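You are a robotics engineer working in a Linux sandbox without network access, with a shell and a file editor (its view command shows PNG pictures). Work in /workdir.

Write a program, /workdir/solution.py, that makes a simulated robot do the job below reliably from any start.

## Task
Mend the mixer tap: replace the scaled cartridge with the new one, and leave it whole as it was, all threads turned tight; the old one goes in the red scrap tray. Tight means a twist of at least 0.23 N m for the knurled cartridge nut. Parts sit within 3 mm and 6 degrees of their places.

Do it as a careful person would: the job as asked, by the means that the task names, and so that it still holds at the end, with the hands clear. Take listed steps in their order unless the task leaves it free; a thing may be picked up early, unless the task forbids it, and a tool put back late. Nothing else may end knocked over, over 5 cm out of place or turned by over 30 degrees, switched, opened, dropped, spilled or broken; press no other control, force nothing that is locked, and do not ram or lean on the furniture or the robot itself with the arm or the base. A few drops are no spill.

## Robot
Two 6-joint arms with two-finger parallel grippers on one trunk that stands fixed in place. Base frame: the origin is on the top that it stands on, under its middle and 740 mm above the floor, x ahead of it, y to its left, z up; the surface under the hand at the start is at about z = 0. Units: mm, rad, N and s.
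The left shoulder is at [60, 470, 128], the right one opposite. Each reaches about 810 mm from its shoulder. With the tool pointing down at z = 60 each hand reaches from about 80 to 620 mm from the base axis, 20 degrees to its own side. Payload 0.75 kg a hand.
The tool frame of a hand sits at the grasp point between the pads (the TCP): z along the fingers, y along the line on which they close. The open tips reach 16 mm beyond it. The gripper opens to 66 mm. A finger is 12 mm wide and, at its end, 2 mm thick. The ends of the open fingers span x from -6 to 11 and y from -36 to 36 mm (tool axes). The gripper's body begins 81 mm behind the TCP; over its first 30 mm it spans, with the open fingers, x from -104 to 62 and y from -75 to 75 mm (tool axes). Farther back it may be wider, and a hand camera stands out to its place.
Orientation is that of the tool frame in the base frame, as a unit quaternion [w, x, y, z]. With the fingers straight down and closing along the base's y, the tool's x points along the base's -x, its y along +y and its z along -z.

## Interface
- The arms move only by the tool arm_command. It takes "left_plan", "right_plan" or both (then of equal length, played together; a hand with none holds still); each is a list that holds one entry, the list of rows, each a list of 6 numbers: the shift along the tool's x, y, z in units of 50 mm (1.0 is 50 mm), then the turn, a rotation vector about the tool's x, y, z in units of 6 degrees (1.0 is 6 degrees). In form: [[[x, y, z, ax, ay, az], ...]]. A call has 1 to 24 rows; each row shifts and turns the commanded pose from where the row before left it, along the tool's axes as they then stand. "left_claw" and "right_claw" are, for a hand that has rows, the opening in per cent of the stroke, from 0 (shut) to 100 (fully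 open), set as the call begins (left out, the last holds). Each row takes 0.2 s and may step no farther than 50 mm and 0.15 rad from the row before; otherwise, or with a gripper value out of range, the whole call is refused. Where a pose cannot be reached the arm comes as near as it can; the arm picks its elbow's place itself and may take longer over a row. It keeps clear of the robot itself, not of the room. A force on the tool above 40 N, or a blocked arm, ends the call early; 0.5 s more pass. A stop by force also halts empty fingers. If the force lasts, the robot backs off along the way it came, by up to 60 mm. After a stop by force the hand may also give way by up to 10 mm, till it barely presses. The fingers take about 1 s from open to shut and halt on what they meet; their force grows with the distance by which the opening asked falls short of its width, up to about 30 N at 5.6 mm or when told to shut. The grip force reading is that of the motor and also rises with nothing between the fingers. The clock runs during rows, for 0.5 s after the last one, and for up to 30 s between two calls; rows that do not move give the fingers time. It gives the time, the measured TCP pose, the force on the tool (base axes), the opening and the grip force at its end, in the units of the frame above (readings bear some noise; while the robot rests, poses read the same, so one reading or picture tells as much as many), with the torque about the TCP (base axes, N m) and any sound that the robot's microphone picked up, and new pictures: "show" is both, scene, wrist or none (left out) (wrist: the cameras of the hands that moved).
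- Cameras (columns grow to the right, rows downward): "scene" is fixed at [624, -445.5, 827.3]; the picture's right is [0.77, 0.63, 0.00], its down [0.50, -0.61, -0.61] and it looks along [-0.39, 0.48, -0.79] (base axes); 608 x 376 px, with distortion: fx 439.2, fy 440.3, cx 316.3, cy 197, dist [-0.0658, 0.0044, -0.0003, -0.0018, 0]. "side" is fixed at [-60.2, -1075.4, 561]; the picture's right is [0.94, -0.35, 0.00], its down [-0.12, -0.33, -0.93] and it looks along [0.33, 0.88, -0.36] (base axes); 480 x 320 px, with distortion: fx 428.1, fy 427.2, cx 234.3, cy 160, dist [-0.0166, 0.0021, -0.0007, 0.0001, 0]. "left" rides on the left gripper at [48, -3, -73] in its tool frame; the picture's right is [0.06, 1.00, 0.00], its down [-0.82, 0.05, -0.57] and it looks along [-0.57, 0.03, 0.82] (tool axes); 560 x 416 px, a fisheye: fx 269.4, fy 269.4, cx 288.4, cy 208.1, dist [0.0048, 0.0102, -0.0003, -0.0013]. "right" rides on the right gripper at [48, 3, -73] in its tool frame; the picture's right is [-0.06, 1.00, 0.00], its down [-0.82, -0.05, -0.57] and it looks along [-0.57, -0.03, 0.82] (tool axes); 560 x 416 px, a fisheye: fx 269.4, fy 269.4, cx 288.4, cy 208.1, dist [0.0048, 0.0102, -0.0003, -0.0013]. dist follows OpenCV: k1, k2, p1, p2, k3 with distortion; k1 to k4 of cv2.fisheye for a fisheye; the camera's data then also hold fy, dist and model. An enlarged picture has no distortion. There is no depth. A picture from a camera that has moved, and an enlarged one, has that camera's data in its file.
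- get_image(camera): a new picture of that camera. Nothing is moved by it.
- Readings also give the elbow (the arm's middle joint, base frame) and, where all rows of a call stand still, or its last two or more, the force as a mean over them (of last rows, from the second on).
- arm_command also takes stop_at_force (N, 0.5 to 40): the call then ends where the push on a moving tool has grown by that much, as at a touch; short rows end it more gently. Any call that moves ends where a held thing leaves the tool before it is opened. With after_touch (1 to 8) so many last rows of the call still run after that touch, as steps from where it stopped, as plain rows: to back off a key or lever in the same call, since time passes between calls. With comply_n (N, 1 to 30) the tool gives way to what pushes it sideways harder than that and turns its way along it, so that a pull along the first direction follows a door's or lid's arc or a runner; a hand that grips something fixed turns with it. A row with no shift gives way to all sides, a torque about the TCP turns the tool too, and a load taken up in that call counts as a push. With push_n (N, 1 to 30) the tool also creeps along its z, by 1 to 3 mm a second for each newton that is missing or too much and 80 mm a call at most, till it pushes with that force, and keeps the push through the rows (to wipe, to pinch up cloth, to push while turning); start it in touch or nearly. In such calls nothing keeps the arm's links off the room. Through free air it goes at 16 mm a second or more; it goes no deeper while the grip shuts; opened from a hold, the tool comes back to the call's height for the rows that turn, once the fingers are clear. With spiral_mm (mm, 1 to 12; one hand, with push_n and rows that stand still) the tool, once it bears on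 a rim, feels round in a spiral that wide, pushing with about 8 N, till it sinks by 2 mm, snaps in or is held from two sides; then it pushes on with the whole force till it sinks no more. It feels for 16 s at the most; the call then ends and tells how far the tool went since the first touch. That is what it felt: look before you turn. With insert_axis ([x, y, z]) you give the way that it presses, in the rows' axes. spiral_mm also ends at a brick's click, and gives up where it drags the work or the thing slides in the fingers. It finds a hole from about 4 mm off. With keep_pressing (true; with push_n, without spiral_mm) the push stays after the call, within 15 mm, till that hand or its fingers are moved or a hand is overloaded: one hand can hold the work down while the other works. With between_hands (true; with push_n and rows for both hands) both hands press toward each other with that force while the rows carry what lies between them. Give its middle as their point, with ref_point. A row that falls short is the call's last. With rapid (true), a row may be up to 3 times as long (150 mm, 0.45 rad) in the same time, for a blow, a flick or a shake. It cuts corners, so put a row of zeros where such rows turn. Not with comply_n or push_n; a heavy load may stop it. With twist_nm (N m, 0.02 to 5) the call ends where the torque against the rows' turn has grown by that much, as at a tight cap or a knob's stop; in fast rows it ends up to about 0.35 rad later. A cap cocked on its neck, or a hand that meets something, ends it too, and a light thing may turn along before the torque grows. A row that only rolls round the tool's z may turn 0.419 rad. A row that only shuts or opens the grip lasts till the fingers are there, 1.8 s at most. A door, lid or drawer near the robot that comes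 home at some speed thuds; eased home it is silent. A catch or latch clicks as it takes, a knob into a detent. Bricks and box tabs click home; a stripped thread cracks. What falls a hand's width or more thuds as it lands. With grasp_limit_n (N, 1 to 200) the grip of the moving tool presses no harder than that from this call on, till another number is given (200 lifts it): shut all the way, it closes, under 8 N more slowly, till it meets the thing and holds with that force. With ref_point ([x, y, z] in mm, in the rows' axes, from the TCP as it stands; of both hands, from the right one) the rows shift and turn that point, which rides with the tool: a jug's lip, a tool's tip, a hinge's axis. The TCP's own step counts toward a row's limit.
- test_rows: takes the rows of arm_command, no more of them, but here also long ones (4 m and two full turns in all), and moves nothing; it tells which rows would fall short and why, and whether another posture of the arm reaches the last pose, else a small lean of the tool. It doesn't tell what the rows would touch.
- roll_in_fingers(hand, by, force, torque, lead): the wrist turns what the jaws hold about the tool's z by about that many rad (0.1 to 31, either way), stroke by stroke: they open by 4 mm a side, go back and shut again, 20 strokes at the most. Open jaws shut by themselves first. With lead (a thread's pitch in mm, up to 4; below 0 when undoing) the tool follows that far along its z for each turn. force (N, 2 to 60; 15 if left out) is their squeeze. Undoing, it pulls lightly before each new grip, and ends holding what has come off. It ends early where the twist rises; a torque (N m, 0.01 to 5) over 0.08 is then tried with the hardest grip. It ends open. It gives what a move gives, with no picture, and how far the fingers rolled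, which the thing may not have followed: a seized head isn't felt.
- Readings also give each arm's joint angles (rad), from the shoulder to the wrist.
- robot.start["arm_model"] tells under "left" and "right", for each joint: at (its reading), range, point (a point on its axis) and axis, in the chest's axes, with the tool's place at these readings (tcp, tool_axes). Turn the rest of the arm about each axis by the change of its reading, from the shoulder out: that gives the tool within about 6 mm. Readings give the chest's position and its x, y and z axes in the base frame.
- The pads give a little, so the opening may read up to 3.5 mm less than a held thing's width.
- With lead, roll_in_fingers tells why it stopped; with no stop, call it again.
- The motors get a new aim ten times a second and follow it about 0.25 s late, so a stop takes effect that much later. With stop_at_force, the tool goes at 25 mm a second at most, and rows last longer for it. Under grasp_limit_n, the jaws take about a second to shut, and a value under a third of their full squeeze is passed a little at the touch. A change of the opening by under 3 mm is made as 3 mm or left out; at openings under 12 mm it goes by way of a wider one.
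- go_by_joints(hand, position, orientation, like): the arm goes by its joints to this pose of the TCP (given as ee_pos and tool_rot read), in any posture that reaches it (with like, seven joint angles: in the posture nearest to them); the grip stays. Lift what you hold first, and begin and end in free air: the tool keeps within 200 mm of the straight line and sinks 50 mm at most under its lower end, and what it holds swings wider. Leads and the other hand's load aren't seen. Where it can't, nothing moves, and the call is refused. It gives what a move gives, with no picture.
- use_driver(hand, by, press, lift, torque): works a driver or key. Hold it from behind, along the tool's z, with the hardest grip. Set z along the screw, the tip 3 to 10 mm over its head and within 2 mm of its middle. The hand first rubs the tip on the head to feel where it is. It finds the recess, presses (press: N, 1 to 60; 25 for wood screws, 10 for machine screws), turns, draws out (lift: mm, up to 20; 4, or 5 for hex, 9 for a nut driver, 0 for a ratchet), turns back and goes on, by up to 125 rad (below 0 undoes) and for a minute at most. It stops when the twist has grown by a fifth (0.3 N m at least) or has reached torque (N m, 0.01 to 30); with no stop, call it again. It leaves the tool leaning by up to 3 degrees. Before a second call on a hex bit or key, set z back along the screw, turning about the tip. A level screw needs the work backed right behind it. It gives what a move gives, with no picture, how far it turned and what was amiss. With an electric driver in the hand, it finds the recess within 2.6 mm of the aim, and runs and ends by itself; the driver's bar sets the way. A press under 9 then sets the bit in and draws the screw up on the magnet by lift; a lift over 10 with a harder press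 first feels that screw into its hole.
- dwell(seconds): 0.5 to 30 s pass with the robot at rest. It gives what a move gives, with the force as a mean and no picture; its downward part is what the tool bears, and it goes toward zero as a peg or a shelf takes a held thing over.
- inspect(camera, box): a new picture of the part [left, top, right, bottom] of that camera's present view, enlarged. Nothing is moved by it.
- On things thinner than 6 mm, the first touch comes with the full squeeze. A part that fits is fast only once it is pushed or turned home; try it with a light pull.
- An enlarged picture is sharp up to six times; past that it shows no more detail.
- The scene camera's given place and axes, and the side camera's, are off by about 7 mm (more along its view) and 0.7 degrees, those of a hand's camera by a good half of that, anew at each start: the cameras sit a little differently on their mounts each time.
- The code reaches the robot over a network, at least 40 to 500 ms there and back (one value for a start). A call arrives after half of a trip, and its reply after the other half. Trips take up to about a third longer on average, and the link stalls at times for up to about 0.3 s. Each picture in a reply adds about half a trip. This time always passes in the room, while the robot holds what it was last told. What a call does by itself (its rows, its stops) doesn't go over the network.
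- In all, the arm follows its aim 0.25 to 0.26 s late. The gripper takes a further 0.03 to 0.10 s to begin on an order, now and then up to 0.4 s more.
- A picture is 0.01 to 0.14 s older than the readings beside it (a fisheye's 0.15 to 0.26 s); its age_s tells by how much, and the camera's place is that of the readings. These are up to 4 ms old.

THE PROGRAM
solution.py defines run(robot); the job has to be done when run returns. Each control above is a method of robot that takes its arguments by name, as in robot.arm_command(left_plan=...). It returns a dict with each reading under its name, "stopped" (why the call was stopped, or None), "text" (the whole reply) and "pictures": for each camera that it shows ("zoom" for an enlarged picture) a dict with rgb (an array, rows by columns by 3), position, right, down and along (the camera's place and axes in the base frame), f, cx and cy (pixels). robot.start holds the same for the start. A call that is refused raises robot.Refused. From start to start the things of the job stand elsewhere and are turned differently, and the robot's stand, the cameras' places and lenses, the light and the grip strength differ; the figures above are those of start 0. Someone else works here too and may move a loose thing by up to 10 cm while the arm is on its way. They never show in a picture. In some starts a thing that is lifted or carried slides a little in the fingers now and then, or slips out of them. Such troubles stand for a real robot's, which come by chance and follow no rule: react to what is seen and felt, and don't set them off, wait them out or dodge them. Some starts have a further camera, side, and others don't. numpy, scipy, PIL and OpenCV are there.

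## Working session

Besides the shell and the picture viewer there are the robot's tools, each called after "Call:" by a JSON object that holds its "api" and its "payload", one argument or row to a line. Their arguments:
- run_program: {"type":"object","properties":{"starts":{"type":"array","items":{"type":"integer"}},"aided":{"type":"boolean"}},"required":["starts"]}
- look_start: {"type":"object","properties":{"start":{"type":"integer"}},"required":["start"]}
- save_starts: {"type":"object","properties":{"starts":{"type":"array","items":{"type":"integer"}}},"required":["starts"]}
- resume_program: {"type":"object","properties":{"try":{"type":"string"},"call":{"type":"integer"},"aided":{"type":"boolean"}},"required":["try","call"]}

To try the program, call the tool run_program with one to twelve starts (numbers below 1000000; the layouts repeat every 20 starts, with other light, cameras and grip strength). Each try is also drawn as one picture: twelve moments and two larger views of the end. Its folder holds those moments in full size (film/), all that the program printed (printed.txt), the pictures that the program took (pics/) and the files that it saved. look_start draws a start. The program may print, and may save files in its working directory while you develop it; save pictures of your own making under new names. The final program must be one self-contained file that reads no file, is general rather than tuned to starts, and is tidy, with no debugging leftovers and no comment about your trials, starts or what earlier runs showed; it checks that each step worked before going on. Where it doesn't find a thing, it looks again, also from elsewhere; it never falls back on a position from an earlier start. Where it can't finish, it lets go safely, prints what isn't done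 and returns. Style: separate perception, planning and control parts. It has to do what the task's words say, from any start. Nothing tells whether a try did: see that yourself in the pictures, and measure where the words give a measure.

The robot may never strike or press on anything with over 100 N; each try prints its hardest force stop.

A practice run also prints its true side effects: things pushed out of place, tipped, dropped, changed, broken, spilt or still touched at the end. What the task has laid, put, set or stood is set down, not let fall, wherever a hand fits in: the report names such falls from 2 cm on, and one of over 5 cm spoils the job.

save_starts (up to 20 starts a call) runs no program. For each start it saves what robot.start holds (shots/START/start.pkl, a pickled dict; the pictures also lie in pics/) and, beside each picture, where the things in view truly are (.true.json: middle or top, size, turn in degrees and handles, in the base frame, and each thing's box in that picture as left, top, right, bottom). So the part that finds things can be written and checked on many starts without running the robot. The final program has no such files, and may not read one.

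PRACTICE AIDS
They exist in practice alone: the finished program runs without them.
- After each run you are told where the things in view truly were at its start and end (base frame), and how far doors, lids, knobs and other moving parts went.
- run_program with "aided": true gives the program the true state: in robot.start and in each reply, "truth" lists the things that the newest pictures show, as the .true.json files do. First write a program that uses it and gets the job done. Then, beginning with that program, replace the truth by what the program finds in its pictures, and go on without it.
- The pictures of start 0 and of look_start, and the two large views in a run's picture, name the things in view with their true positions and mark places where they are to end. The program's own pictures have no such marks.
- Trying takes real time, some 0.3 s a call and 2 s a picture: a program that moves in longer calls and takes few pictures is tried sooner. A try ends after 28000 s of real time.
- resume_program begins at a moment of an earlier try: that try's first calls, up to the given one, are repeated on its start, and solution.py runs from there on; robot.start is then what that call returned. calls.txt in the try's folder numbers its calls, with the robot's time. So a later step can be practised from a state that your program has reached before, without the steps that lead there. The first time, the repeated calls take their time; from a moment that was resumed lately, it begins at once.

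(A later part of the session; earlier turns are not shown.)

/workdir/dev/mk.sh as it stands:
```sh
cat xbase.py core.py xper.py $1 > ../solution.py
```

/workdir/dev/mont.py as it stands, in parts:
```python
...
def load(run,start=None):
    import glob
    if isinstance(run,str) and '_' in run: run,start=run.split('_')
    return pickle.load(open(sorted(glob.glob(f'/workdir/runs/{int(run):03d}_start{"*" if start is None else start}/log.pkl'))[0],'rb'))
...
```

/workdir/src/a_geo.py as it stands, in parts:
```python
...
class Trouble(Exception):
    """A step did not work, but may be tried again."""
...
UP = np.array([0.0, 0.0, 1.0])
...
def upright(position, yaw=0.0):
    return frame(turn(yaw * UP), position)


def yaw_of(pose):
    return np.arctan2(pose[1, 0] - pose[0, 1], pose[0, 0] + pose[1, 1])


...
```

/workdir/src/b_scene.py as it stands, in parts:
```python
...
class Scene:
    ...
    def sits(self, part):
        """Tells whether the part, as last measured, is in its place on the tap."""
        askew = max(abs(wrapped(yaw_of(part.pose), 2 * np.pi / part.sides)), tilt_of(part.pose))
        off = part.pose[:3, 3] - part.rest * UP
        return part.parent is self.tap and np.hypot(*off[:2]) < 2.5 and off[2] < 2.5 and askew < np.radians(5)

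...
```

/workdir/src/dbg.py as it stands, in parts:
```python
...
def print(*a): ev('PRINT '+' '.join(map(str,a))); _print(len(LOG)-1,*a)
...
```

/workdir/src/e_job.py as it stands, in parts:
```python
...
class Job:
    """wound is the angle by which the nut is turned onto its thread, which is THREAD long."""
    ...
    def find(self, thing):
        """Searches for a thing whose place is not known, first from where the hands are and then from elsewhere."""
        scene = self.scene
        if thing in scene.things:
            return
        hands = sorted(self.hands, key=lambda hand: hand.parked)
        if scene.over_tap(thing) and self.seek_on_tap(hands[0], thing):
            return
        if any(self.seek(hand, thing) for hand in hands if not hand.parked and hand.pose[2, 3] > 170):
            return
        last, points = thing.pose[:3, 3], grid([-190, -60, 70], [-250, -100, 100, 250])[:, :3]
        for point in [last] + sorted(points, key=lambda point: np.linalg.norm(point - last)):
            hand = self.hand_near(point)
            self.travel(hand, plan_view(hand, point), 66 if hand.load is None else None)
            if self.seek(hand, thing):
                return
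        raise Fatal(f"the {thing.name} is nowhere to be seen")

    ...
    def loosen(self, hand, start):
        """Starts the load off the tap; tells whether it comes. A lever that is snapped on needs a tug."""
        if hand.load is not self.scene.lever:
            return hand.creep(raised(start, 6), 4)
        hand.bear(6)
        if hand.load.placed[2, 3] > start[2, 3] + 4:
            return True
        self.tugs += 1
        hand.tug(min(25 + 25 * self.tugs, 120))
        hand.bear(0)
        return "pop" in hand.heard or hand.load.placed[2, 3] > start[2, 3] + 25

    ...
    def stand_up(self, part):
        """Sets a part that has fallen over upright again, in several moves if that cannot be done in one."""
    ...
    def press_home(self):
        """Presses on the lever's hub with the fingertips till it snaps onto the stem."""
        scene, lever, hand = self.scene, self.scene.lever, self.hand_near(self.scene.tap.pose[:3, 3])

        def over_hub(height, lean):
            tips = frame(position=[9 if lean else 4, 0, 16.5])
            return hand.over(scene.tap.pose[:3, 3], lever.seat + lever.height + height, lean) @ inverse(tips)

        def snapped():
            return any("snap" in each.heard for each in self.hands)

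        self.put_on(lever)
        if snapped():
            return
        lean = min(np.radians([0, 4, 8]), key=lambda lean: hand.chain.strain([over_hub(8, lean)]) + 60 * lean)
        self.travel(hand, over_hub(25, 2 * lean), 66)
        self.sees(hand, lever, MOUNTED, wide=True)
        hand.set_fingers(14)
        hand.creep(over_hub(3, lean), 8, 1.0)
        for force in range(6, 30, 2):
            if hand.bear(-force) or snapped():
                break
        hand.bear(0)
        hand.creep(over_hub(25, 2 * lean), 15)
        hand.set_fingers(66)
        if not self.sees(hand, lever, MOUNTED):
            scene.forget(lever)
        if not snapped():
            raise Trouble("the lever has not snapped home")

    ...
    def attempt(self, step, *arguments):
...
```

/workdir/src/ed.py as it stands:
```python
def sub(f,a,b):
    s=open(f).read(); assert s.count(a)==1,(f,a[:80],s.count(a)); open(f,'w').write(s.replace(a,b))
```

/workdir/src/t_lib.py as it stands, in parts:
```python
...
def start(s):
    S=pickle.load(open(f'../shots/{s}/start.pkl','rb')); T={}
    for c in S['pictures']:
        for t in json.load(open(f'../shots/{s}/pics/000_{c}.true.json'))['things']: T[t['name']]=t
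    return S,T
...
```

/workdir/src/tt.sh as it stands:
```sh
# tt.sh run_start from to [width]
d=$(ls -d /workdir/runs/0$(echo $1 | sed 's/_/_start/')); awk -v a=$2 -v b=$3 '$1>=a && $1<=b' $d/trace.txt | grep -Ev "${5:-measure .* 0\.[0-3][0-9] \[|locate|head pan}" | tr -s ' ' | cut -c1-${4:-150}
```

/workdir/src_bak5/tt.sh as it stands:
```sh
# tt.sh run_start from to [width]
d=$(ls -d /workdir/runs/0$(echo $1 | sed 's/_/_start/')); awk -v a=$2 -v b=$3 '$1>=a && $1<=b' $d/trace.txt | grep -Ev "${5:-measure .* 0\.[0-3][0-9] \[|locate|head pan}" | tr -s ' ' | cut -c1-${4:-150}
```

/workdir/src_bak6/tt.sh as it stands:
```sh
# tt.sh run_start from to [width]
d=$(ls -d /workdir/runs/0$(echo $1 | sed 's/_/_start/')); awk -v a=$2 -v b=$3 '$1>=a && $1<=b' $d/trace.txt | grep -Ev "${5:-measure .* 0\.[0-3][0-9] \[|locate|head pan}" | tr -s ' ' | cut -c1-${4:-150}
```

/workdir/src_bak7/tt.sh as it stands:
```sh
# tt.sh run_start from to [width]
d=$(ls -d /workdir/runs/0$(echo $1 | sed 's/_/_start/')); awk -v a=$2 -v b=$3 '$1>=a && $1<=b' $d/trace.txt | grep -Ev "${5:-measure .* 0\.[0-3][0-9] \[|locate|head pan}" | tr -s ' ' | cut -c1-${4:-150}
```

```bash
cd /workdir/src; cat t_lib.py | head -40; python3 - <<'E'
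import pickle,numpy as np
np.set_printoptions(precision=2,suppress=True,linewidth=200)
LOG,EV=pickle.load(open('/workdir/runs/055_start140/log.pkl','rb'))
def placed(S,n):
    v=S[n]
    if len(v)==3: return v[0]
    return v[0] if v[1] is None else placed(S,v[1])@v[0]
for i in range(500,531):
    name,k,r,S=LOG[i]
    P=placed(S,'lever'); T=S['tap'][0]
    print(i,name,'lever',P[:3,3],'yaw %.1f'%np.degrees(np.arctan2(P[1,0],P[0,0])),'tilt %.1f'%np.degrees(np.arccos(P[2,2])),'tap',T[:2,3],'%.1f'%np.degrees(np.arctan2(T[1,0],T[0,0])), r.get('left_contact_force'), r.get('left_wrist_torque'))
E
```

```text
import sys,pickle,json,time,glob; sys.path.insert(0,'../dev')
exec(''.join(open('/workdir/src/'+f).read() for f in('a_geo.py','b_see.py','b_shapes.py','b_scene.py','c_chain.py','d_arm.py','e_job.py')))
from mont import mont
np.set_printoptions(precision=2,suppress=True,linewidth=200)
def overlay(pic,camera,targets,things,scale=1,gamma=.8,view=None):
    v=view or View(pic); im=cv2.resize(np.clip(255*(pic['rgb']/255)**gamma,0,255).astype(np.uint8),None,fx=scale,fy=scale,interpolation=cv2.INTER_CUBIC)
    for t in targets:
        for e,_ in visible_edges(t,camera,things):
            uv=v.project(carry(inverse(camera.placed)@t.placed,e[:,0]))
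            for u in uv[v.shows(uv)]: cv2.circle(im,tuple(np.round(((u+.5)*scale-.5)*8).astype(int).tolist()),9,(0,255,0),-1,cv2.LINE_AA,3)
    return im
def start(s):
    S=pickle.load(open(f'../shots/{s}/start.pkl','rb')); T={}
    for c in S['pictures']:
        for t in json.load(open(f'../shots/{s}/pics/000_{c}.true.json'))['things']: T[t['name']]=t
    return S,T
def rpose(r,h): w,x,y,z=r[h+'_tool_rot']; return frame(Rotation.from_quat([x,y,z,w]).as_matrix(),r[h+'_ee_pos'])
class Run:
    def __init__(s,name):
        a,b=(name.split('_')+['*'])[:2]; s.dir=sorted(glob.glob(f'/workdir/runs/{int(a):03d}_start{b}'))[0]
        s.LOG,s.EV=pickle.load(open(s.dir+'/log.pkl','rb'))
    def pic(s,i):
        c,p=list(s.LOG[i][2]['pictures'].items())[0]; return s.LOG[i][1].get('camera',c),dict(p,rgb=cv2.imdecode(p['rgb'],1))
    def state(s,i,after=True):
        """scene + camera as known after (or before) the work on picture i"""
        if after:
            j=i
            while j+1<len(s.LOG) and s.LOG[j+1][0]=='inspect' and s.LOG[j][0]=='get_image': j+=1
            E=[e for e in s.EV if e[0]==j and e[1].strip().startswith(('measure','locate'))]; S=E[-1][2] if E else s.LOG[i][3]
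        else: S=s.LOG[i][3]
        sc=Scene(); N={t.name:t for t in vars(sc).values() if isinstance(t,Thing)}; cams={}
        for h in('left','right'):
            H=N[h+' hand']=Thing(h+' hand',Shape(),S[h+' hand'][0]); H.opening=S[h+' hand'][2]; cams[h]=Thing('camera',Shape(),S[h+' hand'][1],H)
        sc.things=[N[n] for n in S if not n.endswith('hand')]
        for t in sc.things: t.pose,t.parent=S[t.name][0],N.get(S[t.name][1])
        sc.N=N
        return sc,cams[s.LOG[i][1]['camera']]
    def view(s,i,cam):
        v=View(s.pic(i)[1])
        for o in finger_outlines(cam.parent.opening): v.cover(carry(inverse(cam.pose),loop(o,3)[None,:,0]),0.012)
500 arm_command lever [  5.48  -0.03 160.28] yaw -0.9 tilt 0.8 tap [ 3.57 -1.18] -1.3 [9.8, -20.3, 1.6] [0.21, 0.23, 0.06]
501 arm_command lever [  3.68  -1.79 160.55] yaw -1.3 tilt 0.2 tap [ 3.57 -1.18] -1.3 [10.3, -20.4, 2.8] [0.24, 0.23, 0.1]
502 arm_command lever [  3.55  -0.76 159.93] yaw -1.3 tilt 0.3 tap [ 3.57 -1.18] -1.3 [8.7, -17.3, 2.7] [0.21, 0.25, 0.09]
503 arm_command lever [  3.07  -1.87 159.52] yaw -1.4 tilt 0.5 tap [ 3.57 -1.18] -1.3 [8.1, -19.8, 2.8] [0.24, 0.25, 0.08]
504 arm_command lever [  2.26  -1.09 154.42] yaw -1.6 tilt 0.4 tap [ 3.57 -1.18] -1.3 [8.7, -18.3, 2.9] [0.2, 0.24, 0.09]
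505 arm_command lever [  1.89  -1.77 152.92] yaw -1.9 tilt 0.5 tap [ 3.57 -1.18] -1.3 [2.8, -6.1, -3.0] [-0.17, -0.04, -0.1]
506 arm_command lever [  2.55  -2.08 149.98] yaw -1.6 tilt 0.8 tap [ 3.57 -1.18] -1.3 [6.1, -15.5, 4.6] [0.34, 0.2, 0.06]
507 arm_command lever [  2.68  -2.33 148.84] yaw -1.5 tilt 0.8 tap [ 3.57 -1.18] -1.3 [2.2, -9.2, 1.4] [0.1, 0.0, 0.0]
508 arm_command lever [  2.75  -2.08 147.55] yaw -1.7 tilt 1.1 tap [ 3.57 -1.18] -1.3 [7.2, -16.8, 5.0] [0.32, 0.14, 0.1]
509 arm_command lever [  2.76  -2.19 147.53] yaw -1.8 tilt 1.3 tap [ 3.57 -1.18] -1.3 [6.6, -15.9, 6.6] [0.28, 0.22, 0.13]
510 arm_command lever [  2.78  -2.1  147.5 ] yaw -2.1 tilt 1.5 tap [ 3.57 -1.18] -1.3 [-0.6, -3.2, -1.5] [-0.15, -0.14, -0.12]
511 arm_command lever [  2.69  -1.81 147.5 ] yaw -2.0 tilt 1.6 tap [ 3.57 -1.18] -1.3 [0.5, -5.7, 3.3] [0.3, -0.04, 0.04]
512 arm_command lever [  2.68  -1.76 147.59] yaw -1.9 tilt 1.7 tap [ 3.57 -1.18] -1.3 [5.2, -15.9, 8.6] [0.32, 0.21, 0.1]
513 arm_command lever [  2.7   -1.82 147.49] yaw -2.0 tilt 1.8 tap [ 3.57 -1.18] -1.3 [3.5, -14.3, 10.1] [0.35, 0.24, 0.11]
514 arm_command lever [  2.69  -1.85 147.46] yaw -2.2 tilt 1.9 tap [ 3.57 -1.18] -1.3 [-0.5, -4.0, 4.9] [-0.09, 0.01, -0.08]
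515 arm_command lever [  2.72  -1.84 147.47] yaw -2.1 tilt 2.1 tap [ 3.57 -1.18] -1.3 [1.9, -12.5, 9.8] [0.36, 0.25, 0.13]
516 arm_command lever [  2.8   -1.87 147.51] yaw -2.2 tilt 2.2 tap [ 3.57 -1.18] -1.3 [0.2, -10.6, 11.5] [0.45, 0.18, 0.07]
517 arm_command lever [  2.89  -1.92 147.5 ] yaw -2.1 tilt 2.3 tap [ 3.57 -1.18] -1.3 [0.4, -10.9, 13.5] [0.36, 0.29, 0.08]
518 arm_command lever [  2.8   -1.9  147.37] yaw -2.2 tilt 2.7 tap [ 3.57 -1.18] -1.3 [-5.9, 8.5, -9.5] [-0.32, -0.3, -0.12]
519 arm_command lever [  1.83   2.28 153.42] yaw -1.7 tilt 1.5 tap [ 3.57 -1.18] -1.3 [1.9, -3.9, 11.5] [0.34, 0.11, 0.07]
520 arm_command lever [  3.53  -1.74 147.  ] yaw 2.6 tilt 2.7 tap [ 3.57 -1.18] -1.3 [-2.5, 4.9, -0.3] [-0.18, -0.19, -0.09]
521 arm_command lever [  3.53  -1.74 147.  ] yaw 2.6 tilt 2.7 tap [ 3.57 -1.18] -1.3 [-6.2, 11.0, -4.2] [-0.23, -0.19, -0.09]
522 arm_command lever [  3.53  -1.74 147.  ] yaw 2.6 tilt 2.7 tap [ 3.57 -1.18] -1.3 [-8.3, 15.0, -4.9] [-0.23, -0.2, -0.08]
523 arm_command lever [  3.53  -1.74 147.  ] yaw 2.6 tilt 2.7 tap [ 3.57 -1.18] -1.3 [-3.2, 7.3, -3.4] [-0.25, -0.19, -0.05]
524 arm_command lever [  3.53  -1.74 147.  ] yaw 2.6 tilt 2.7 tap [ 3.57 -1.18] -1.3 [0.1, 0.8, -2.0] [-0.21, -0.25, -0.11]
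525 arm_command lever [  3.53  -1.74 147.  ] yaw 2.6 tilt 2.7 tap [ 3.57 -1.18] -1.3 [-3.7, 7.7, -5.6] [-0.32, -0.06, -0.09]
526 arm_command lever [  3.53  -1.74 147.  ] yaw 2.6 tilt 2.7 tap [ 3.57 -1.18] -1.3 [-2.4, 4.3, -3.0] [0.09, 0.16, 0.04]
527 arm_command lever [  3.53  -1.74 147.  ] yaw 2.6 tilt 2.7 tap [ 3.57 -1.18] -1.3 [-4.0, 8.2, -5.2] [-0.21, -0.25, -0.07]
528 dwell lever [  3.53  -1.74 147.  ] yaw 2.6 tilt 2.7 tap [ 3.57 -1.18] -1.3 [-4.2, 6.9, -6.5] [-0.23, -0.23, -0.1]
529 inspect lever [  3.53  -1.74 147.  ] yaw 2.6 tilt 2.7 tap [ 3.57 -1.18] -1.3 None None
530 arm_command lever [  3.57  -1.18 145.  ] yaw 3.2 tilt 0.0 tap [ 3.57 -1.18] -1.3 [10.8, -10.5, 3.6] [0.01, -0.13, -0.01]
```

```bash
cd /workdir/src; python3 - <<'E'
import pickle,numpy as np,glob
np.set_printoptions(precision=2,suppress=True,linewidth=200)
for d in sorted(glob.glob('/workdir/runs/055_*')):
    LOG,EV=pickle.load(open(d+'/log.pkl','rb'))
    o=[]
    for i,t,S in EV:
        t=t.strip()
        for n,per in(('new cartridge',90),('lever',360),('cover',360)):
            if t.startswith('measure '+n) and n in S and S[n][1]=='tap' and i>200:
                P=S[n][0]; y=np.degrees(np.arctan2(P[1,0],P[0,0])); y=(y+per/2)%per-per/2
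                o.append('%s %.1f/%.1f/%.1f/%.1f'%(n[:1],y,np.degrees(np.arccos(min(1,P[2,2]))),np.hypot(*P[:2,3]),P[2,3]))
    print(d[-3:],' '.join(o))
E
```

```text
132 n 1.7/0.3/0.4/100.5 n 1.4/0.0/0.4/100.1 c 0.3/0.8/0.8/106.7 l -0.8/1.1/1.8/145.5 l -0.6/0.6/0.3/146.0 l 0.2/0.6/0.8/145.1
133 n -0.2/0.8/0.8/101.1 n 0.3/0.0/0.3/100.1 c 0.1/0.3/0.6/106.8 l -0.9/0.6/0.9/146.0 l -0.2/0.3/0.1/146.0 l -0.4/0.3/0.8/145.4
134 n 1.6/0.3/0.6/100.3 n 1.2/0.0/0.4/100.7 c 0.2/1.0/0.6/106.7 l 0.4/0.4/0.9/146.1 l 0.4/0.6/0.1/144.9 l 0.5/0.7/0.7/143.9
135 n -1.1/0.8/0.2/101.0 n -0.8/0.0/0.4/100.6 c 0.1/0.8/0.4/107.5 l -0.1/0.3/0.6/146.0 l 0.3/0.4/0.4/146.7 l 0.4/0.4/0.4/145.3
136 n 1.0/0.4/0.2/99.8 n -0.2/0.0/0.2/100.2 c -0.1/0.7/0.9/106.7 l -0.5/0.4/0.8/145.6 l -0.1/0.2/0.4/146.3 l 0.5/0.5/0.9/145.2
137 n 0.1/0.3/0.7/101.0 n -1.4/0.0/0.5/100.7 c -0.3/0.9/0.6/106.6 l -1.1/0.5/0.8/146.0 l -0.6/0.2/0.4/146.3 l -0.6/0.3/0.3/145.1
138 n 0.8/0.3/0.3/100.0 n 0.5/0.0/0.5/100.8 c 0.0/1.4/0.3/107.0 l 0.8/0.1/0.8/145.9 l 0.9/0.1/0.3/145.7 l 0.6/0.2/0.2/144.7
139 n -0.2/0.5/0.4/101.3 n -1.1/0.0/0.3/100.7 c 0.0/0.2/0.3/106.9 l 1.1/0.1/0.9/146.0 l 0.9/0.4/0.2/146.0 l 0.4/0.2/0.3/144.9
140 n 0.1/0.5/0.4/101.0 n -0.1/0.0/0.3/100.8 c -0.7/1.3/0.3/107.6 l 4.5/0.4/0.5/145.9 l 4.4/0.7/0.1/145.7 l 4.1/0.6/0.4/144.7
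141 n -2.2/0.4/0.4/101.8 n -0.7/0.0/0.4/100.2 c -0.0/0.4/0.6/107.0 l -0.9/0.5/0.1/145.7 l -1.1/0.8/0.5/146.3 l -0.9/0.9/0.6/145.2
142 n 0.6/0.6/0.7/101.3 n -1.2/0.0/0.3/100.8 c 0.1/0.7/0.3/106.5 l 0.3/0.2/0.9/145.6 l 0.2/0.9/0.3/146.1 l 0.3/0.8/0.3/145.6
143 n -0.1/0.4/1.0/101.0 n 0.4/0.0/0.9/100.2 c 0.0/1.5/0.6/106.9 l -1.0/0.4/1.0/145.9 l -1.0/0.3/0.1/146.2 l -1.0/0.7/0.2/145.6
```

```bash
cd /workdir/src; sh tt.sh 55_139 8 75 190 | head -50
```

```text
9 travel(left hand,[ -1.8 1.7 207.9],64) miss [-0.7 -1.2 3.2 -0.6 -0.4 -0.3] q [ 1.08 0.53 0.96 -0.27 1.28 0.63]
12 measure lever 0.80 [ 0. 0.4 144.9] y-1 t0.3 d[ 0.1 -0.1 -0.1 -0.2 -0.1 -0.2]
14 creep [ -1.4 1.1 185.7] True: 3.2/18/1.6 1.2/2/1.4 0.2/-3/1.8
16 measure lever 0.79 [ 0.3 0.4 144.4] y-1 t0.1 d[ 0.3 0. -0.5 0.2 -0. 0. ]
20 creep [ -1. 1.1 167.3] True: 0.2/15/1.8 0.4/10/1.8 0.7/6/1.6 1.3/1/1.5 0.3/-1/1.7
21 set_fingers(0) -> 39.2 at [ -1.6 0.9 164.7]
22 bear(6) [ -1.5 0.8 164.7] F-12
23 !! heard: pop | stopped in row 5 (left hand): the held thing left the tool; the commanded pose is now the measured one
23 PRINT Trouble: the lever slipped out of the fingers
23 recover()
24 set_fingers(25) -> 24.8 at [ 6.1 -1.5 227.4]
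24 seek_on_tap(left hand,lever)
25 travel(left hand,[ -0.1 0.5 215. ]) miss [-0.4 1.3 2.8 -0.2 0. -0.1] q [ 1. 0.6 0.77 0.01 1.43 -0. ]
28 measure lever 0.51 [ 7.6 -4.4 147.8] y1 t17.0 d[ 5.7 -4.5 -4.2 -0.3 -0.8 2.3]
28 measure lever 0.51 [ 2.3 0.1 147.1] y0 t7.5 d[ 0.3 -0.2 -4.9 4.8 -3.3 1.7]
28 measure lever 0.43 [ 2. 0.2 152. ] y-1 t16.2 d[0. 0. 0. 0. 0. 0.]
28 measure lever 0.83 [ 3. 0.1 145.4] y-3 t1.4 d[ 1. -0.1 -6.6 0.1 10. -1.6]
28 measure lever 0.83 [ 2.4 0.4 146.1] y-3 t0.3 d[ 0.4 0.1 -5.9 -0.1 -0.3 -2.5]
28 measure lever 0.83 [ 2.2 0.4 146.2] y-3 t0.2 d[ 0.2 0.2 -5.8 -0.4 -11.4 -2.2]
28 measure lever 0.48 [ 2. 0.2 152. ] y-1 t16.2 d[0. 0. 0. 0. 0. 0.]
28 measure lever 0.84 [ 2.3 0.5 146.2] y-4 t0.2 d[ 0.3 0.2 -5.8 -11.4 0. -2.6]
28 move(lever)
28 pick(lever)
28 approach(left hand,lever,w39 z[ 0.4 -0.2 -0.9])
29 travel(left hand,[ 1. 1.3 209. ],64) miss [-3.6 -0. 1.4 -0.1 -0.1 -0.1] q [ 1.07 0.52 0.97 -0.24 1.24 0.55]
32 measure lever 0.82 [ 2.2 0.1 146.1] y-4 t0.2 d[ 0.1 -0.1 -0.1 -0.2 0.1 -0.1]
33 creep [ 0.9 1. 186.9] True: 2.6/21/0.2 1.6/-0/0.3
35 measure lever 0.81 [ 2.4 0.1 146.1] y-4 t0.1 d[ 0.1 0. 0. 0.1 0.1 -0.1]
40 creep [ 1. 1. 168.9] True: 1.9/18/0.4 0.2/14/0.5 0.6/9/0.5 0.9/3/0.3 1.4/1/0.9 0.4/-0/0.6
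41 set_fingers(0) -> 39.2 at [ 0.4 0.7 167.8]
42 bear(6) [ 1.1 0.2 171.6] F-9
43 tug(75) [ 1.9 -2.4 200.1]
44 bear(0) [ 0.9 -1.1 202.8] F-7
47 creep [ 2.4 0.1 186.1] True: 3.0/-5/3.1 3.4/-7/3.3 2.8/-4/2.0 2.0/6/1.5
49 travel(left hand,[-42. 280.4 85.8]) miss [ 0.2 0.8 -4.5 0.7 0.2 -0.3] q [ 0.71 -0.21 2.38 -0.2 0.49 0.39]
52 measure lever 0.79 [-39.3 279. 69.1] y0 t1.1 d[-0.1 -0.6 -0.1 0.1 -0.2 -0. ] inhand [2.2 0.1 8.1]
54 creep [-40. 280. 23.] True: 1.2/46/1.1 0.9/19/0.8 1.1/1/0.7
57 creep [-40. 280. 8.5] True: 1.1/15/0.7 0.4/10/0.6 0.7/4/0.9 0.2/0/0.8
58 set_fingers(64) -> 64.1 at [-41.2 281. 30.5]
60 creep [-41.2 281. 48.5] True: 0.0/-18/0.0 1.1/-9/0.5 0.4/0/1.9
63 creep [-41.2 280.7 85.7] True: 0.0/-37/0.0 6.8/-3/1.0 1.2/-2/0.5 0.8/-1/0.8
65 measure lever 0.85 [-41.4 279.7 9. ] y1 t0.7 d[-1.5 -0.2 0. -0. 0. 0.5]
65 move(cover)
65 pick(cover)
65 approach(left hand,cover,w47 z[ 0.2 -0.3 -0.9])
68 travel(left hand,[ 1. 0.3 201.5],66) miss [ 0.3 0.6 -0.4 0.2 0.2 -0.1] q [ 0.99 0.57 0.88 0.03 1.33 -0.06]
71 measure cover 0.89 [ 2.4 2.4 106.8] y-1 t0.5 d[ 0.4 -0.7 -0.2 -0.5 0. -0. ]
74 creep [ 2.2 2.7 155.3] True: 1.8/45/0.8 1.0/26/0.7 1.2/8/1.2 0.9/-0/0.7
```

```bash
cd /workdir/runs; for d in 055_* 052_* 044_* 053_* 054_*; do grep -B1 -E "bear\(6\)" $d/trace.txt | tr -s ' ' | python3 -c "
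import sys,re
L=[l for l in sys.stdin if l.strip()!='--']
for a,b in zip(L[::2],L[1::2]):
    f=lambda l: float(re.findall(r'\[(.*?)\]',l)[-1].split()[-1])
    print('%.1f'%(f(b)-f(a)),end=' ')
"; echo -n "| "; done; echo; cd /workdir/src; cat mk.sh; cat x11.py; cat ed.py
```

```text
0.0 | 0.0 | 0.0 | 0.5 | 0.1 | 0.0 | 0.8 | 0.0 3.8 | 0.1 | 0.2 | 0.2 | -0.1 | 0.2 | 0.1 | 0.2 | | -0.3 | 0.1 | 0.0 | -0.1 | 0.5 | 0.0 | -0.2 | -0.1 | 0.3 | 0.2 | 0.3 | 0.0 | -0.2 | 0.1 | 0.0 | -0.1 | 1.1 | 0.0 | 0.0 | 0.0 | 0.0 0.3 | 0.2 | 0.2 | 0.1 5.2 | -0.3 | 0.0 | 0.0 | 0.1 | 
cd /workdir/src; cat a_geo.py b_see.py b_shapes.py b_scene.py c_chain.py d_arm.py e_job.py $@ > ../solution.py; python3 -c "import ast;ast.parse(open('../solution.py').read())"

# practice harness: the new cartridge first goes in turned, and that is overlooked till the nut is tight
_put=Job.put_on; FIRST=[1]
def put(s,part):
    if part is s.scene.new and FIRST[0]:
        FIRST[0]=0; part.turns=SQUARE+np.radians(np.random.default_rng(int(abs(s.robot.start['left_ee_pos'][0])*100)).choice([-30,-14,9,20]))
        try: _put(s,part)
        except Trouble as t: print('INJECT',t,57.3*part.turns[0])
        part.turns=SQUARE; part.pose=upright(part.rest*UP); return
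    return _put(s,part)
Job.put_on=put
def sub(f,a,b):
    s=open(f).read(); assert s.count(a)==1,(f,a[:80],s.count(a)); open(f,'w').write(s.replace(a,b))Traceback (most recent call last):
  File "<string>", line 6, in <module>
    print('%.1f'%(f(b)-f(a)),end=' ')
                       ~^^^
  File "<string>", line 5, in <lambda>
    f=lambda l: float(re.findall(r'\[(.*?)\]',l)[-1].split()[-1])
                      ~~~~~~~~~~~~~~~~~~~~~~~~~~^^^^
IndexError: list index out of range
```

```bash
cd /workdir/src; python3 - <<'E'
from ed import sub
sub('b_scene.py','askew < np.radians(5)','askew < np.radians(4)')
sub('e_job.py','''        if hand.load.placed[2, 3] > start[2, 3] + 4:
            return True''','''        if hand.load.placed[2, 3] > start[2, 3] + 3:
            return True''')
sub('e_job.py','''        scene = self.scene
        if scene.sits(part):
            return
        if part is scene.nut:
            self.wound = 0.0
        self.stand_up(part)
''','''        scene = self.scene
        self.stand_up(part)
        if scene.sits(part):
            return
        if part is scene.nut:
            self.wound = 0.0
''')
sub('e_job.py','''        if not snapped():
            raise Trouble("the lever has not snapped home")''','''        if not (snapped() and scene.sits(lever)):
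            raise Trouble("the lever has not snapped home in its place")''')
E
cat > x12.py <<'E'

# practice harness: only the lever is taken off and put back; it first goes on turned (odd: overlooked till it has snapped)
_put=Job.put_on; FIRST=[1]
def put(s,part):
    if part is s.scene.lever and FIRST[0]:
        rng=np.random.default_rng(int(abs(s.robot.start['left_ee_pos'][0])*100))
        FIRST[0]=0; part.turns=[np.radians(rng.choice([-6,6]))]; over=rng.random()<.5
        try: _put(s,part)
        except Trouble as t:
            print('INJECT',t,57.3*part.turns[0],'measured',57.3*yaw_of(part.pose),'overlook',over)
            part.turns=[0]
            if not over: raise
            part.pose=upright(part.rest*UP)
        part.turns=[0]; return
    return _put(s,part)
Job.put_on=put
def jrun(s):
    sc=s.scene
    for st in [(s.survey,),(s.find,sc.tray),(s.find,sc.new),(s.take_off,sc.lever),(s.put_on,sc.lever),(s.press_home,),(s.withdraw,)]: s.attempt(*st)
    print('done; lever yaw',57.3*yaw_of(sc.lever.pose))
Job.run=jrun
E
sh mk.sh dbg.py x12.py
```

```text
(no output)
```

Call:
{"api": "run_program", "payload": {
  "starts": [120,123,126,129,132,135,140,141],
  "aided": true
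}}

```text
start 120: the program ran to its end; ended at 189 s after 110 calls; force stops 0; side effects: none; picture: runs/056_start120/film.png
truly, at the start (base frame, mm): new cartridge middle [387.0, 181.0, 38.0], turned 24.0 degrees; cartridge cover middle [370.0, -20.0, 124.0], turned -90.0 degrees; mixer lever middle [341.0, -20.0, 156.0], turned -90.0 degrees; mixer scrap top [305.0, -225.0, 13.0], turned -90.0 degrees; basin mixer tap middle [342.0, -20.0, 63.0], turned -90.0 degrees; red scrap tray middle [305.0, -225.0, 20.0], turned -90.0 degrees; grey work board middle [360.0, -20.0, 11.0], turned -90.0 degrees; tap leaflet middle [639.0, -6.0, 133.0], turned -90.0 degrees
truly, at the end (base frame, mm): new cartridge middle [387.0, 181.0, 38.0], turned 24.0 degrees; cartridge cover middle [370.0, -20.0, 124.0], turned -90.0 degrees; knurled cartridge nut middle [370.0, -20.0, 121.0], turned -90.0 degrees; mixer lever middle [341.0, -17.0, 156.0], turned -96.0 degrees; scaled cartridge middle [370.0, -20.0, 130.0], turned -90.0 degrees; mixer scrap top [305.0, -225.0, 13.0], turned -90.0 degrees; red scrap tray middle [305.0, -225.0, 20.0], turned -90.0 degrees
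82 INJECT the lever does not sit in its place -6.000441968356505 measured -6.2307406516983015 overlook True
110 done; lever yaw -3.6512330886278646
calls 111 pics 21 clock 188.6 real 286 cpu 21

start 123: the program ran to its end; ended at 225 s after 167 calls; force stops 0; side effects: none; picture: runs/056_start123/film.png
truly, at the start (base frame, mm): new cartridge middle [301.0, 169.0, 38.0], turned 121.0 degrees; cartridge cover middle [270.0, 30.0, 124.0], turned -90.0 degrees; mixer lever middle [241.0, 30.0, 156.0], turned -90.0 degrees; mixer scrap top [205.0, -175.0, 13.0], turned -90.0 degrees; basin mixer tap middle [242.0, 30.0, 63.0], turned -90.0 degrees; red scrap tray middle [205.0, -175.0, 20.0], turned -90.0 degrees; grey work board middle [260.0, 30.0, 11.0], turned -90.0 degrees; tap leaflet middle [523.0, -12.0, 133.0], turned -89.0 degrees
truly, at the end (base frame, mm): new cartridge middle [301.0, 169.0, 38.0], turned 121.0 degrees; cartridge cover middle [270.0, 29.0, 124.0], turned -90.0 degrees; mixer lever middle [241.0, 30.0, 156.0], turned -89.0 degrees; mixer scrap top [205.0, -175.0, 13.0], turned -90.0 degrees; red scrap tray middle [205.0, -175.0, 20.0], turned -90.0 degrees
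80 INJECT the lever does not sit in its place 6.000441968356505 measured 6.242435470910312 overlook True
99 Trouble: the lever has not snapped home in its place
167 done; lever yaw 1.4495259915210508
calls 168 pics 31 clock 224.5 real 374 cpu 24

start 126: the program ran to its end; ended at 202 s after 150 calls; force stops 1, the hardest at 40 N; side effects: none; picture: runs/056_start126/film.png
truly, at the start (base frame, mm): new cartridge middle [312.0, 222.0, 38.0], turned 139.0 degrees; cartridge cover middle [320.0, 30.0, 124.0], turned -90.0 degrees; mixer lever middle [291.0, 30.0, 156.0], turned -90.0 degrees; mixer scrap top [255.0, -175.0, 13.0], turned -90.0 degrees; basin mixer tap middle [292.0, 30.0, 63.0], turned -90.0 degrees; red scrap tray middle [255.0, -175.0, 20.0], turned -90.0 degrees; grey work board middle [310.0, 30.0, 11.0], turned -90.0 degrees; tap leaflet middle [587.0, -52.0, 133.0], turned -87.0 degrees
truly, at the end (base frame, mm): new cartridge middle [312.0, 222.0, 38.0], turned 139.0 degrees; cartridge cover middle [321.0, 30.0, 124.0], turned -91.0 degrees; mixer lever middle [292.0, 30.0, 156.0], turned -91.0 degrees; mixer scrap top [255.0, -175.0, 13.0], turned -90.0 degrees; red scrap tray middle [255.0, -175.0, 20.0], turned -90.0 degrees; tap leaflet middle [587.0, -52.0, 133.0], turned -87.0 degrees
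81 INJECT the lever does not sit in its place -6.000441968356505 measured -5.888924661228618 overlook False
81 Trouble: the lever does not sit in its place
150 done; lever yaw 0.23510442282218288
calls 151 pics 28 clock 202.3 real 335 cpu 22

start 129: the program ran to its end; ended at 259 s after 186 calls; force stops 2, the hardest at 40 N; side effects: none; picture: runs/056_start129/film.png
truly, at the start (base frame, mm): new cartridge middle [350.0, 163.0, 38.0], turned -45.0 degrees; cartridge cover middle [370.0, 30.0, 124.0], turned -90.0 degrees; mixer lever middle [341.0, 30.0, 156.0], turned -90.0 degrees; mixer scrap top [305.0, -175.0, 13.0], turned -90.0 degrees; red scrap tray middle [305.0, -175.0, 20.0], turned -90.0 degrees; basin mixer tap middle [342.0, 30.0, 63.0], turned -90.0 degrees; grey work board middle [360.0, 30.0, 11.0], turned -90.0 degrees; tap leaflet middle [626.0, 43.0, 133.0], turned -94.0 degrees
truly, at the end (base frame, mm): new cartridge middle [350.0, 163.0, 38.0], turned -45.0 degrees; cartridge cover middle [378.0, 32.0, 124.0], turned -100.0 degrees; mixer lever middle [348.0, 35.0, 156.0], turned -96.0 degrees; mixer scrap top [305.0, -175.0, 13.0], turned -90.0 degrees; red scrap tray middle [305.0, -175.0, 20.0], turned -90.0 degrees; basin mixer tap middle [349.0, 35.0, 63.0], turned -96.0 degrees
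33 Trouble: the lever has shifted in the fingers
95 INJECT the lever does not sit in its place -6.000441968356505 measured -5.851251293151898 overlook True
117 Trouble: the lever has not snapped home in its place
186 done; lever yaw -0.72768690638839
calls 187 pics 34 clock 259.3 real 421 cpu 36

start 132: the program ran to its end; ended at 249 s after 174 calls; force stops 1, the hardest at 40 N; side effects: none; picture: runs/056_start132/film.png
truly, at the start (base frame, mm): new cartridge middle [375.0, 217.0, 38.0], turned 170.0 degrees; cartridge cover middle [320.0, 30.0, 124.0], turned -90.0 degrees; mixer lever middle [291.0, 30.0, 156.0], turned -90.0 degrees; mixer scrap top [255.0, -175.0, 13.0], turned -90.0 degrees; basin mixer tap middle [292.0, 30.0, 63.0], turned -90.0 degrees; red scrap tray middle [255.0, -175.0, 20.0], turned -90.0 degrees; grey work board middle [310.0, 30.0, 11.0], turned -90.0 degrees; tap leaflet middle [578.0, 24.0, 133.0], turned -89.0 degrees
truly, at the end (base frame, mm): new cartridge middle [375.0, 217.0, 38.0], turned 170.0 degrees; cartridge cover middle [325.0, 31.0, 124.0], turned -95.0 degrees; mixer lever middle [295.0, 33.0, 156.0], turned -94.0 degrees; mixer scrap top [255.0, -175.0, 13.0], turned -90.0 degrees; red scrap tray middle [255.0, -175.0, 20.0], turned -90.0 degrees; basin mixer tap middle [296.0, 33.0, 63.0], turned -93.0 degrees
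83 INJECT the lever does not sit in its place -6.000441968356505 measured -5.853277163950634 overlook True
105 Trouble: the lever has not snapped home in its place
174 done; lever yaw -0.44420397462170247
calls 175 pics 31 clock 248.9 real 431 cpu 25

start 135: the program ran to its end; ended at 207 s after 158 calls; force stops 1, the hardest at 40 N; side effects: none; picture: runs/056_start135/film.png
truly, at the start (base frame, mm): new cartridge middle [415.0, -1.0, 38.0], turned 121.0 degrees; cartridge cover middle [320.0, 30.0, 124.0], turned -90.0 degrees; mixer lever middle [291.0, 30.0, 156.0], turned -90.0 degrees; mixer scrap top [255.0, -175.0, 13.0], turned -90.0 degrees; red scrap tray middle [255.0, -175.0, 20.0], turned -90.0 degrees; basin mixer tap middle [292.0, 30.0, 63.0], turned -90.0 degrees; grey work board middle [310.0, 30.0, 11.0], turned -90.0 degrees; tap leaflet middle [585.0, 49.0, 133.0], turned -92.0 degrees
truly, at the end (base frame, mm): new cartridge middle [415.0, -1.0, 38.0], turned 121.0 degrees; cartridge cover middle [322.0, 30.0, 124.0], turned -91.0 degrees; mixer lever middle [293.0, 31.0, 156.0], turned -92.0 degrees; mixer scrap top [255.0, -175.0, 13.0], turned -90.0 degrees; red scrap tray middle [255.0, -175.0, 20.0], turned -90.0 degrees; basin mixer tap middle [293.0, 31.0, 63.0], turned -91.0 degrees
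88 INJECT the lever does not sit in its place 6.000441968356505 measured 5.936481318828488 overlook False
88 Trouble: the lever does not sit in its place
158 done; lever yaw -0.31572614637426993
calls 159 pics 28 clock 206.7 real 338 cpu 22

start 140: the program ran to its end; ended at 299 s after 201 calls; force stops 2, the hardest at 40 N; side effects: none; picture: runs/056_start140/film.png
truly, at the start (base frame, mm): new cartridge middle [387.0, 181.0, 38.0], turned 24.0 degrees; cartridge cover middle [370.0, -20.0, 124.0], turned -90.0 degrees; mixer lever middle [341.0, -20.0, 156.0], turned -90.0 degrees; mixer scrap top [305.0, -225.0, 13.0], turned -90.0 degrees; basin mixer tap middle [342.0, -20.0, 63.0], turned -90.0 degrees; red scrap tray middle [305.0, -225.0, 20.0], turned -90.0 degrees; grey work board middle [360.0, -20.0, 11.0], turned -90.0 degrees; tap leaflet middle [639.0, -6.0, 133.0], turned -90.0 degrees
truly, at the end (base frame, mm): new cartridge middle [387.0, 181.0, 38.0], turned 24.0 degrees; cartridge cover middle [380.0, -20.0, 124.0], turned -76.0 degrees; mixer lever middle [351.0, -22.0, 156.0], turned -84.0 degrees; mixer scrap top [305.0, -225.0, 13.0], turned -90.0 degrees; red scrap tray middle [305.0, -225.0, 20.0], turned -90.0 degrees
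106 INJECT the lever does not sit in its place 6.000441968356505 measured 11.13296950697265 overlook True
131 Trouble: the lever has not snapped home in its place
201 done; lever yaw 0.5365256455599994
calls 202 pics 37 clock 298.9 real 506 cpu 37

start 141: the program ran to its end; ended at 302 s after 175 calls; force stops 1, the hardest at 40 N; side effects: none; picture: runs/056_start141/film.png
truly, at the start (base frame, mm): new cartridge middle [359.0, 194.0, 38.0], turned -32.0 degrees; cartridge cover middle [320.0, 30.0, 124.0], turned -90.0 degrees; mixer lever middle [291.0, 30.0, 156.0], turned -90.0 degrees; mixer scrap top [255.0, -175.0, 13.0], turned -90.0 degrees; basin mixer tap middle [292.0, 30.0, 63.0], turned -90.0 degrees; red scrap tray middle [255.0, -175.0, 20.0], turned -90.0 degrees; grey work board middle [310.0, 30.0, 11.0], turned -90.0 degrees; tap leaflet middle [579.0, -10.0, 133.0], turned -90.0 degrees
truly, at the end (base frame, mm): new cartridge middle [359.0, 194.0, 38.0], turned -32.0 degrees; cartridge cover middle [321.0, 31.0, 124.0], turned -91.0 degrees; mixer lever middle [292.0, 31.0, 156.0], turned -91.0 degrees; mixer scrap top [255.0, -175.0, 13.0], turned -90.0 degrees; red scrap tray middle [255.0, -175.0, 20.0], turned -90.0 degrees
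80 INJECT the lever does not sit in its place -6.000441968356505 measured -5.467436089483605 overlook True
100 Trouble: the lever has not snapped home in its place
175 done; lever yaw 0.32563065219075454
calls 176 pics 33 clock 301.5 real 456 cpu 28
```

```bash
cd /workdir/src; tr -s ' ' < ../runs/056_start120/trace.txt | awk '$1>=60' | grep -E "locate|measure|PRINT|!!|bear" | cut -c1-170
```

```text
63 locate z b 1.00/17 t 0.88/7 d[-0.1 -0.1 0.1 -0.1 0.1 0.1] tap [1. 0.6] 0.2
63 measure lever 0.75 [ 1.2 -0.3 169.4] y-6 t1.8 d[-0.1 0.2 -0.1 -0.3 -0.2 0.6] inhand [2. 0.2 9.5]
82 locate z b 1.00/37 t 0.58/82 d[ 0.3 -0.2 0.2 0.1 0. 0.2] tap [1. 0.6] 0.2
82 measure lever 0.77 [ 1.1 0.8 145.9] y-6 t0.6 d[ 0.1 0.4 -0.4 0.3 -0.6 -0.1]
82 PRINT INJECT the lever does not sit in its place -6.000441968356505 measured -6.2307406516983015 overlook True
89 locate W b 1.00/225 t 0.58/189 d[ 0.5 1.5 -0.2 0.3 0.4 0.4] tap [ 1.5 -0.6] -1.5
89 measure tap 0.33 [5.5 5.4 0. ] y-7 t0.0 d[0. 0. 0. 0. 0. 0.]
89 measure tap 0.33 [4.5 5.5 0. ] y-7 t0.0 d[0. 0. 0. 0. 0. 0.]
89 measure lever 0.84 [ 1.5 -0.3 146.3] y-5 t0.1 d[-0. 0.3 1.3 0.1 -0. -3.8]
95 bear(-6) [ 4.3 4.7 184.7] F18
96 bear(-8) [ 4.2 4.5 184.6] F8
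97 bear(-10) [ 4.1 4.5 184.4] F21
98 bear(-12) [ 4.1 4.5 184.4] F23
99 bear(-14) [ 4. 4.3 184.3] F24
100 !! heard: snap
100 bear(-16) [ 4.2 4.1 183.5] F28
101 bear(0) [ 3.9 3.8 184. ] F8
107 locate z b 1.00/83 t 0.37/64 d[ 0.4 -0.1 0.8 -0.2 0.2 -0. ] tap [ 1.5 -0.6] -1.5
107 measure lever 0.87 [ 1.4 -0.2 145.7] y-5 t0.3 d[-0.1 0.1 -0.5 -0. 0.3 0.2]
110 PRINT done; lever yaw -3.6512330886278646
```

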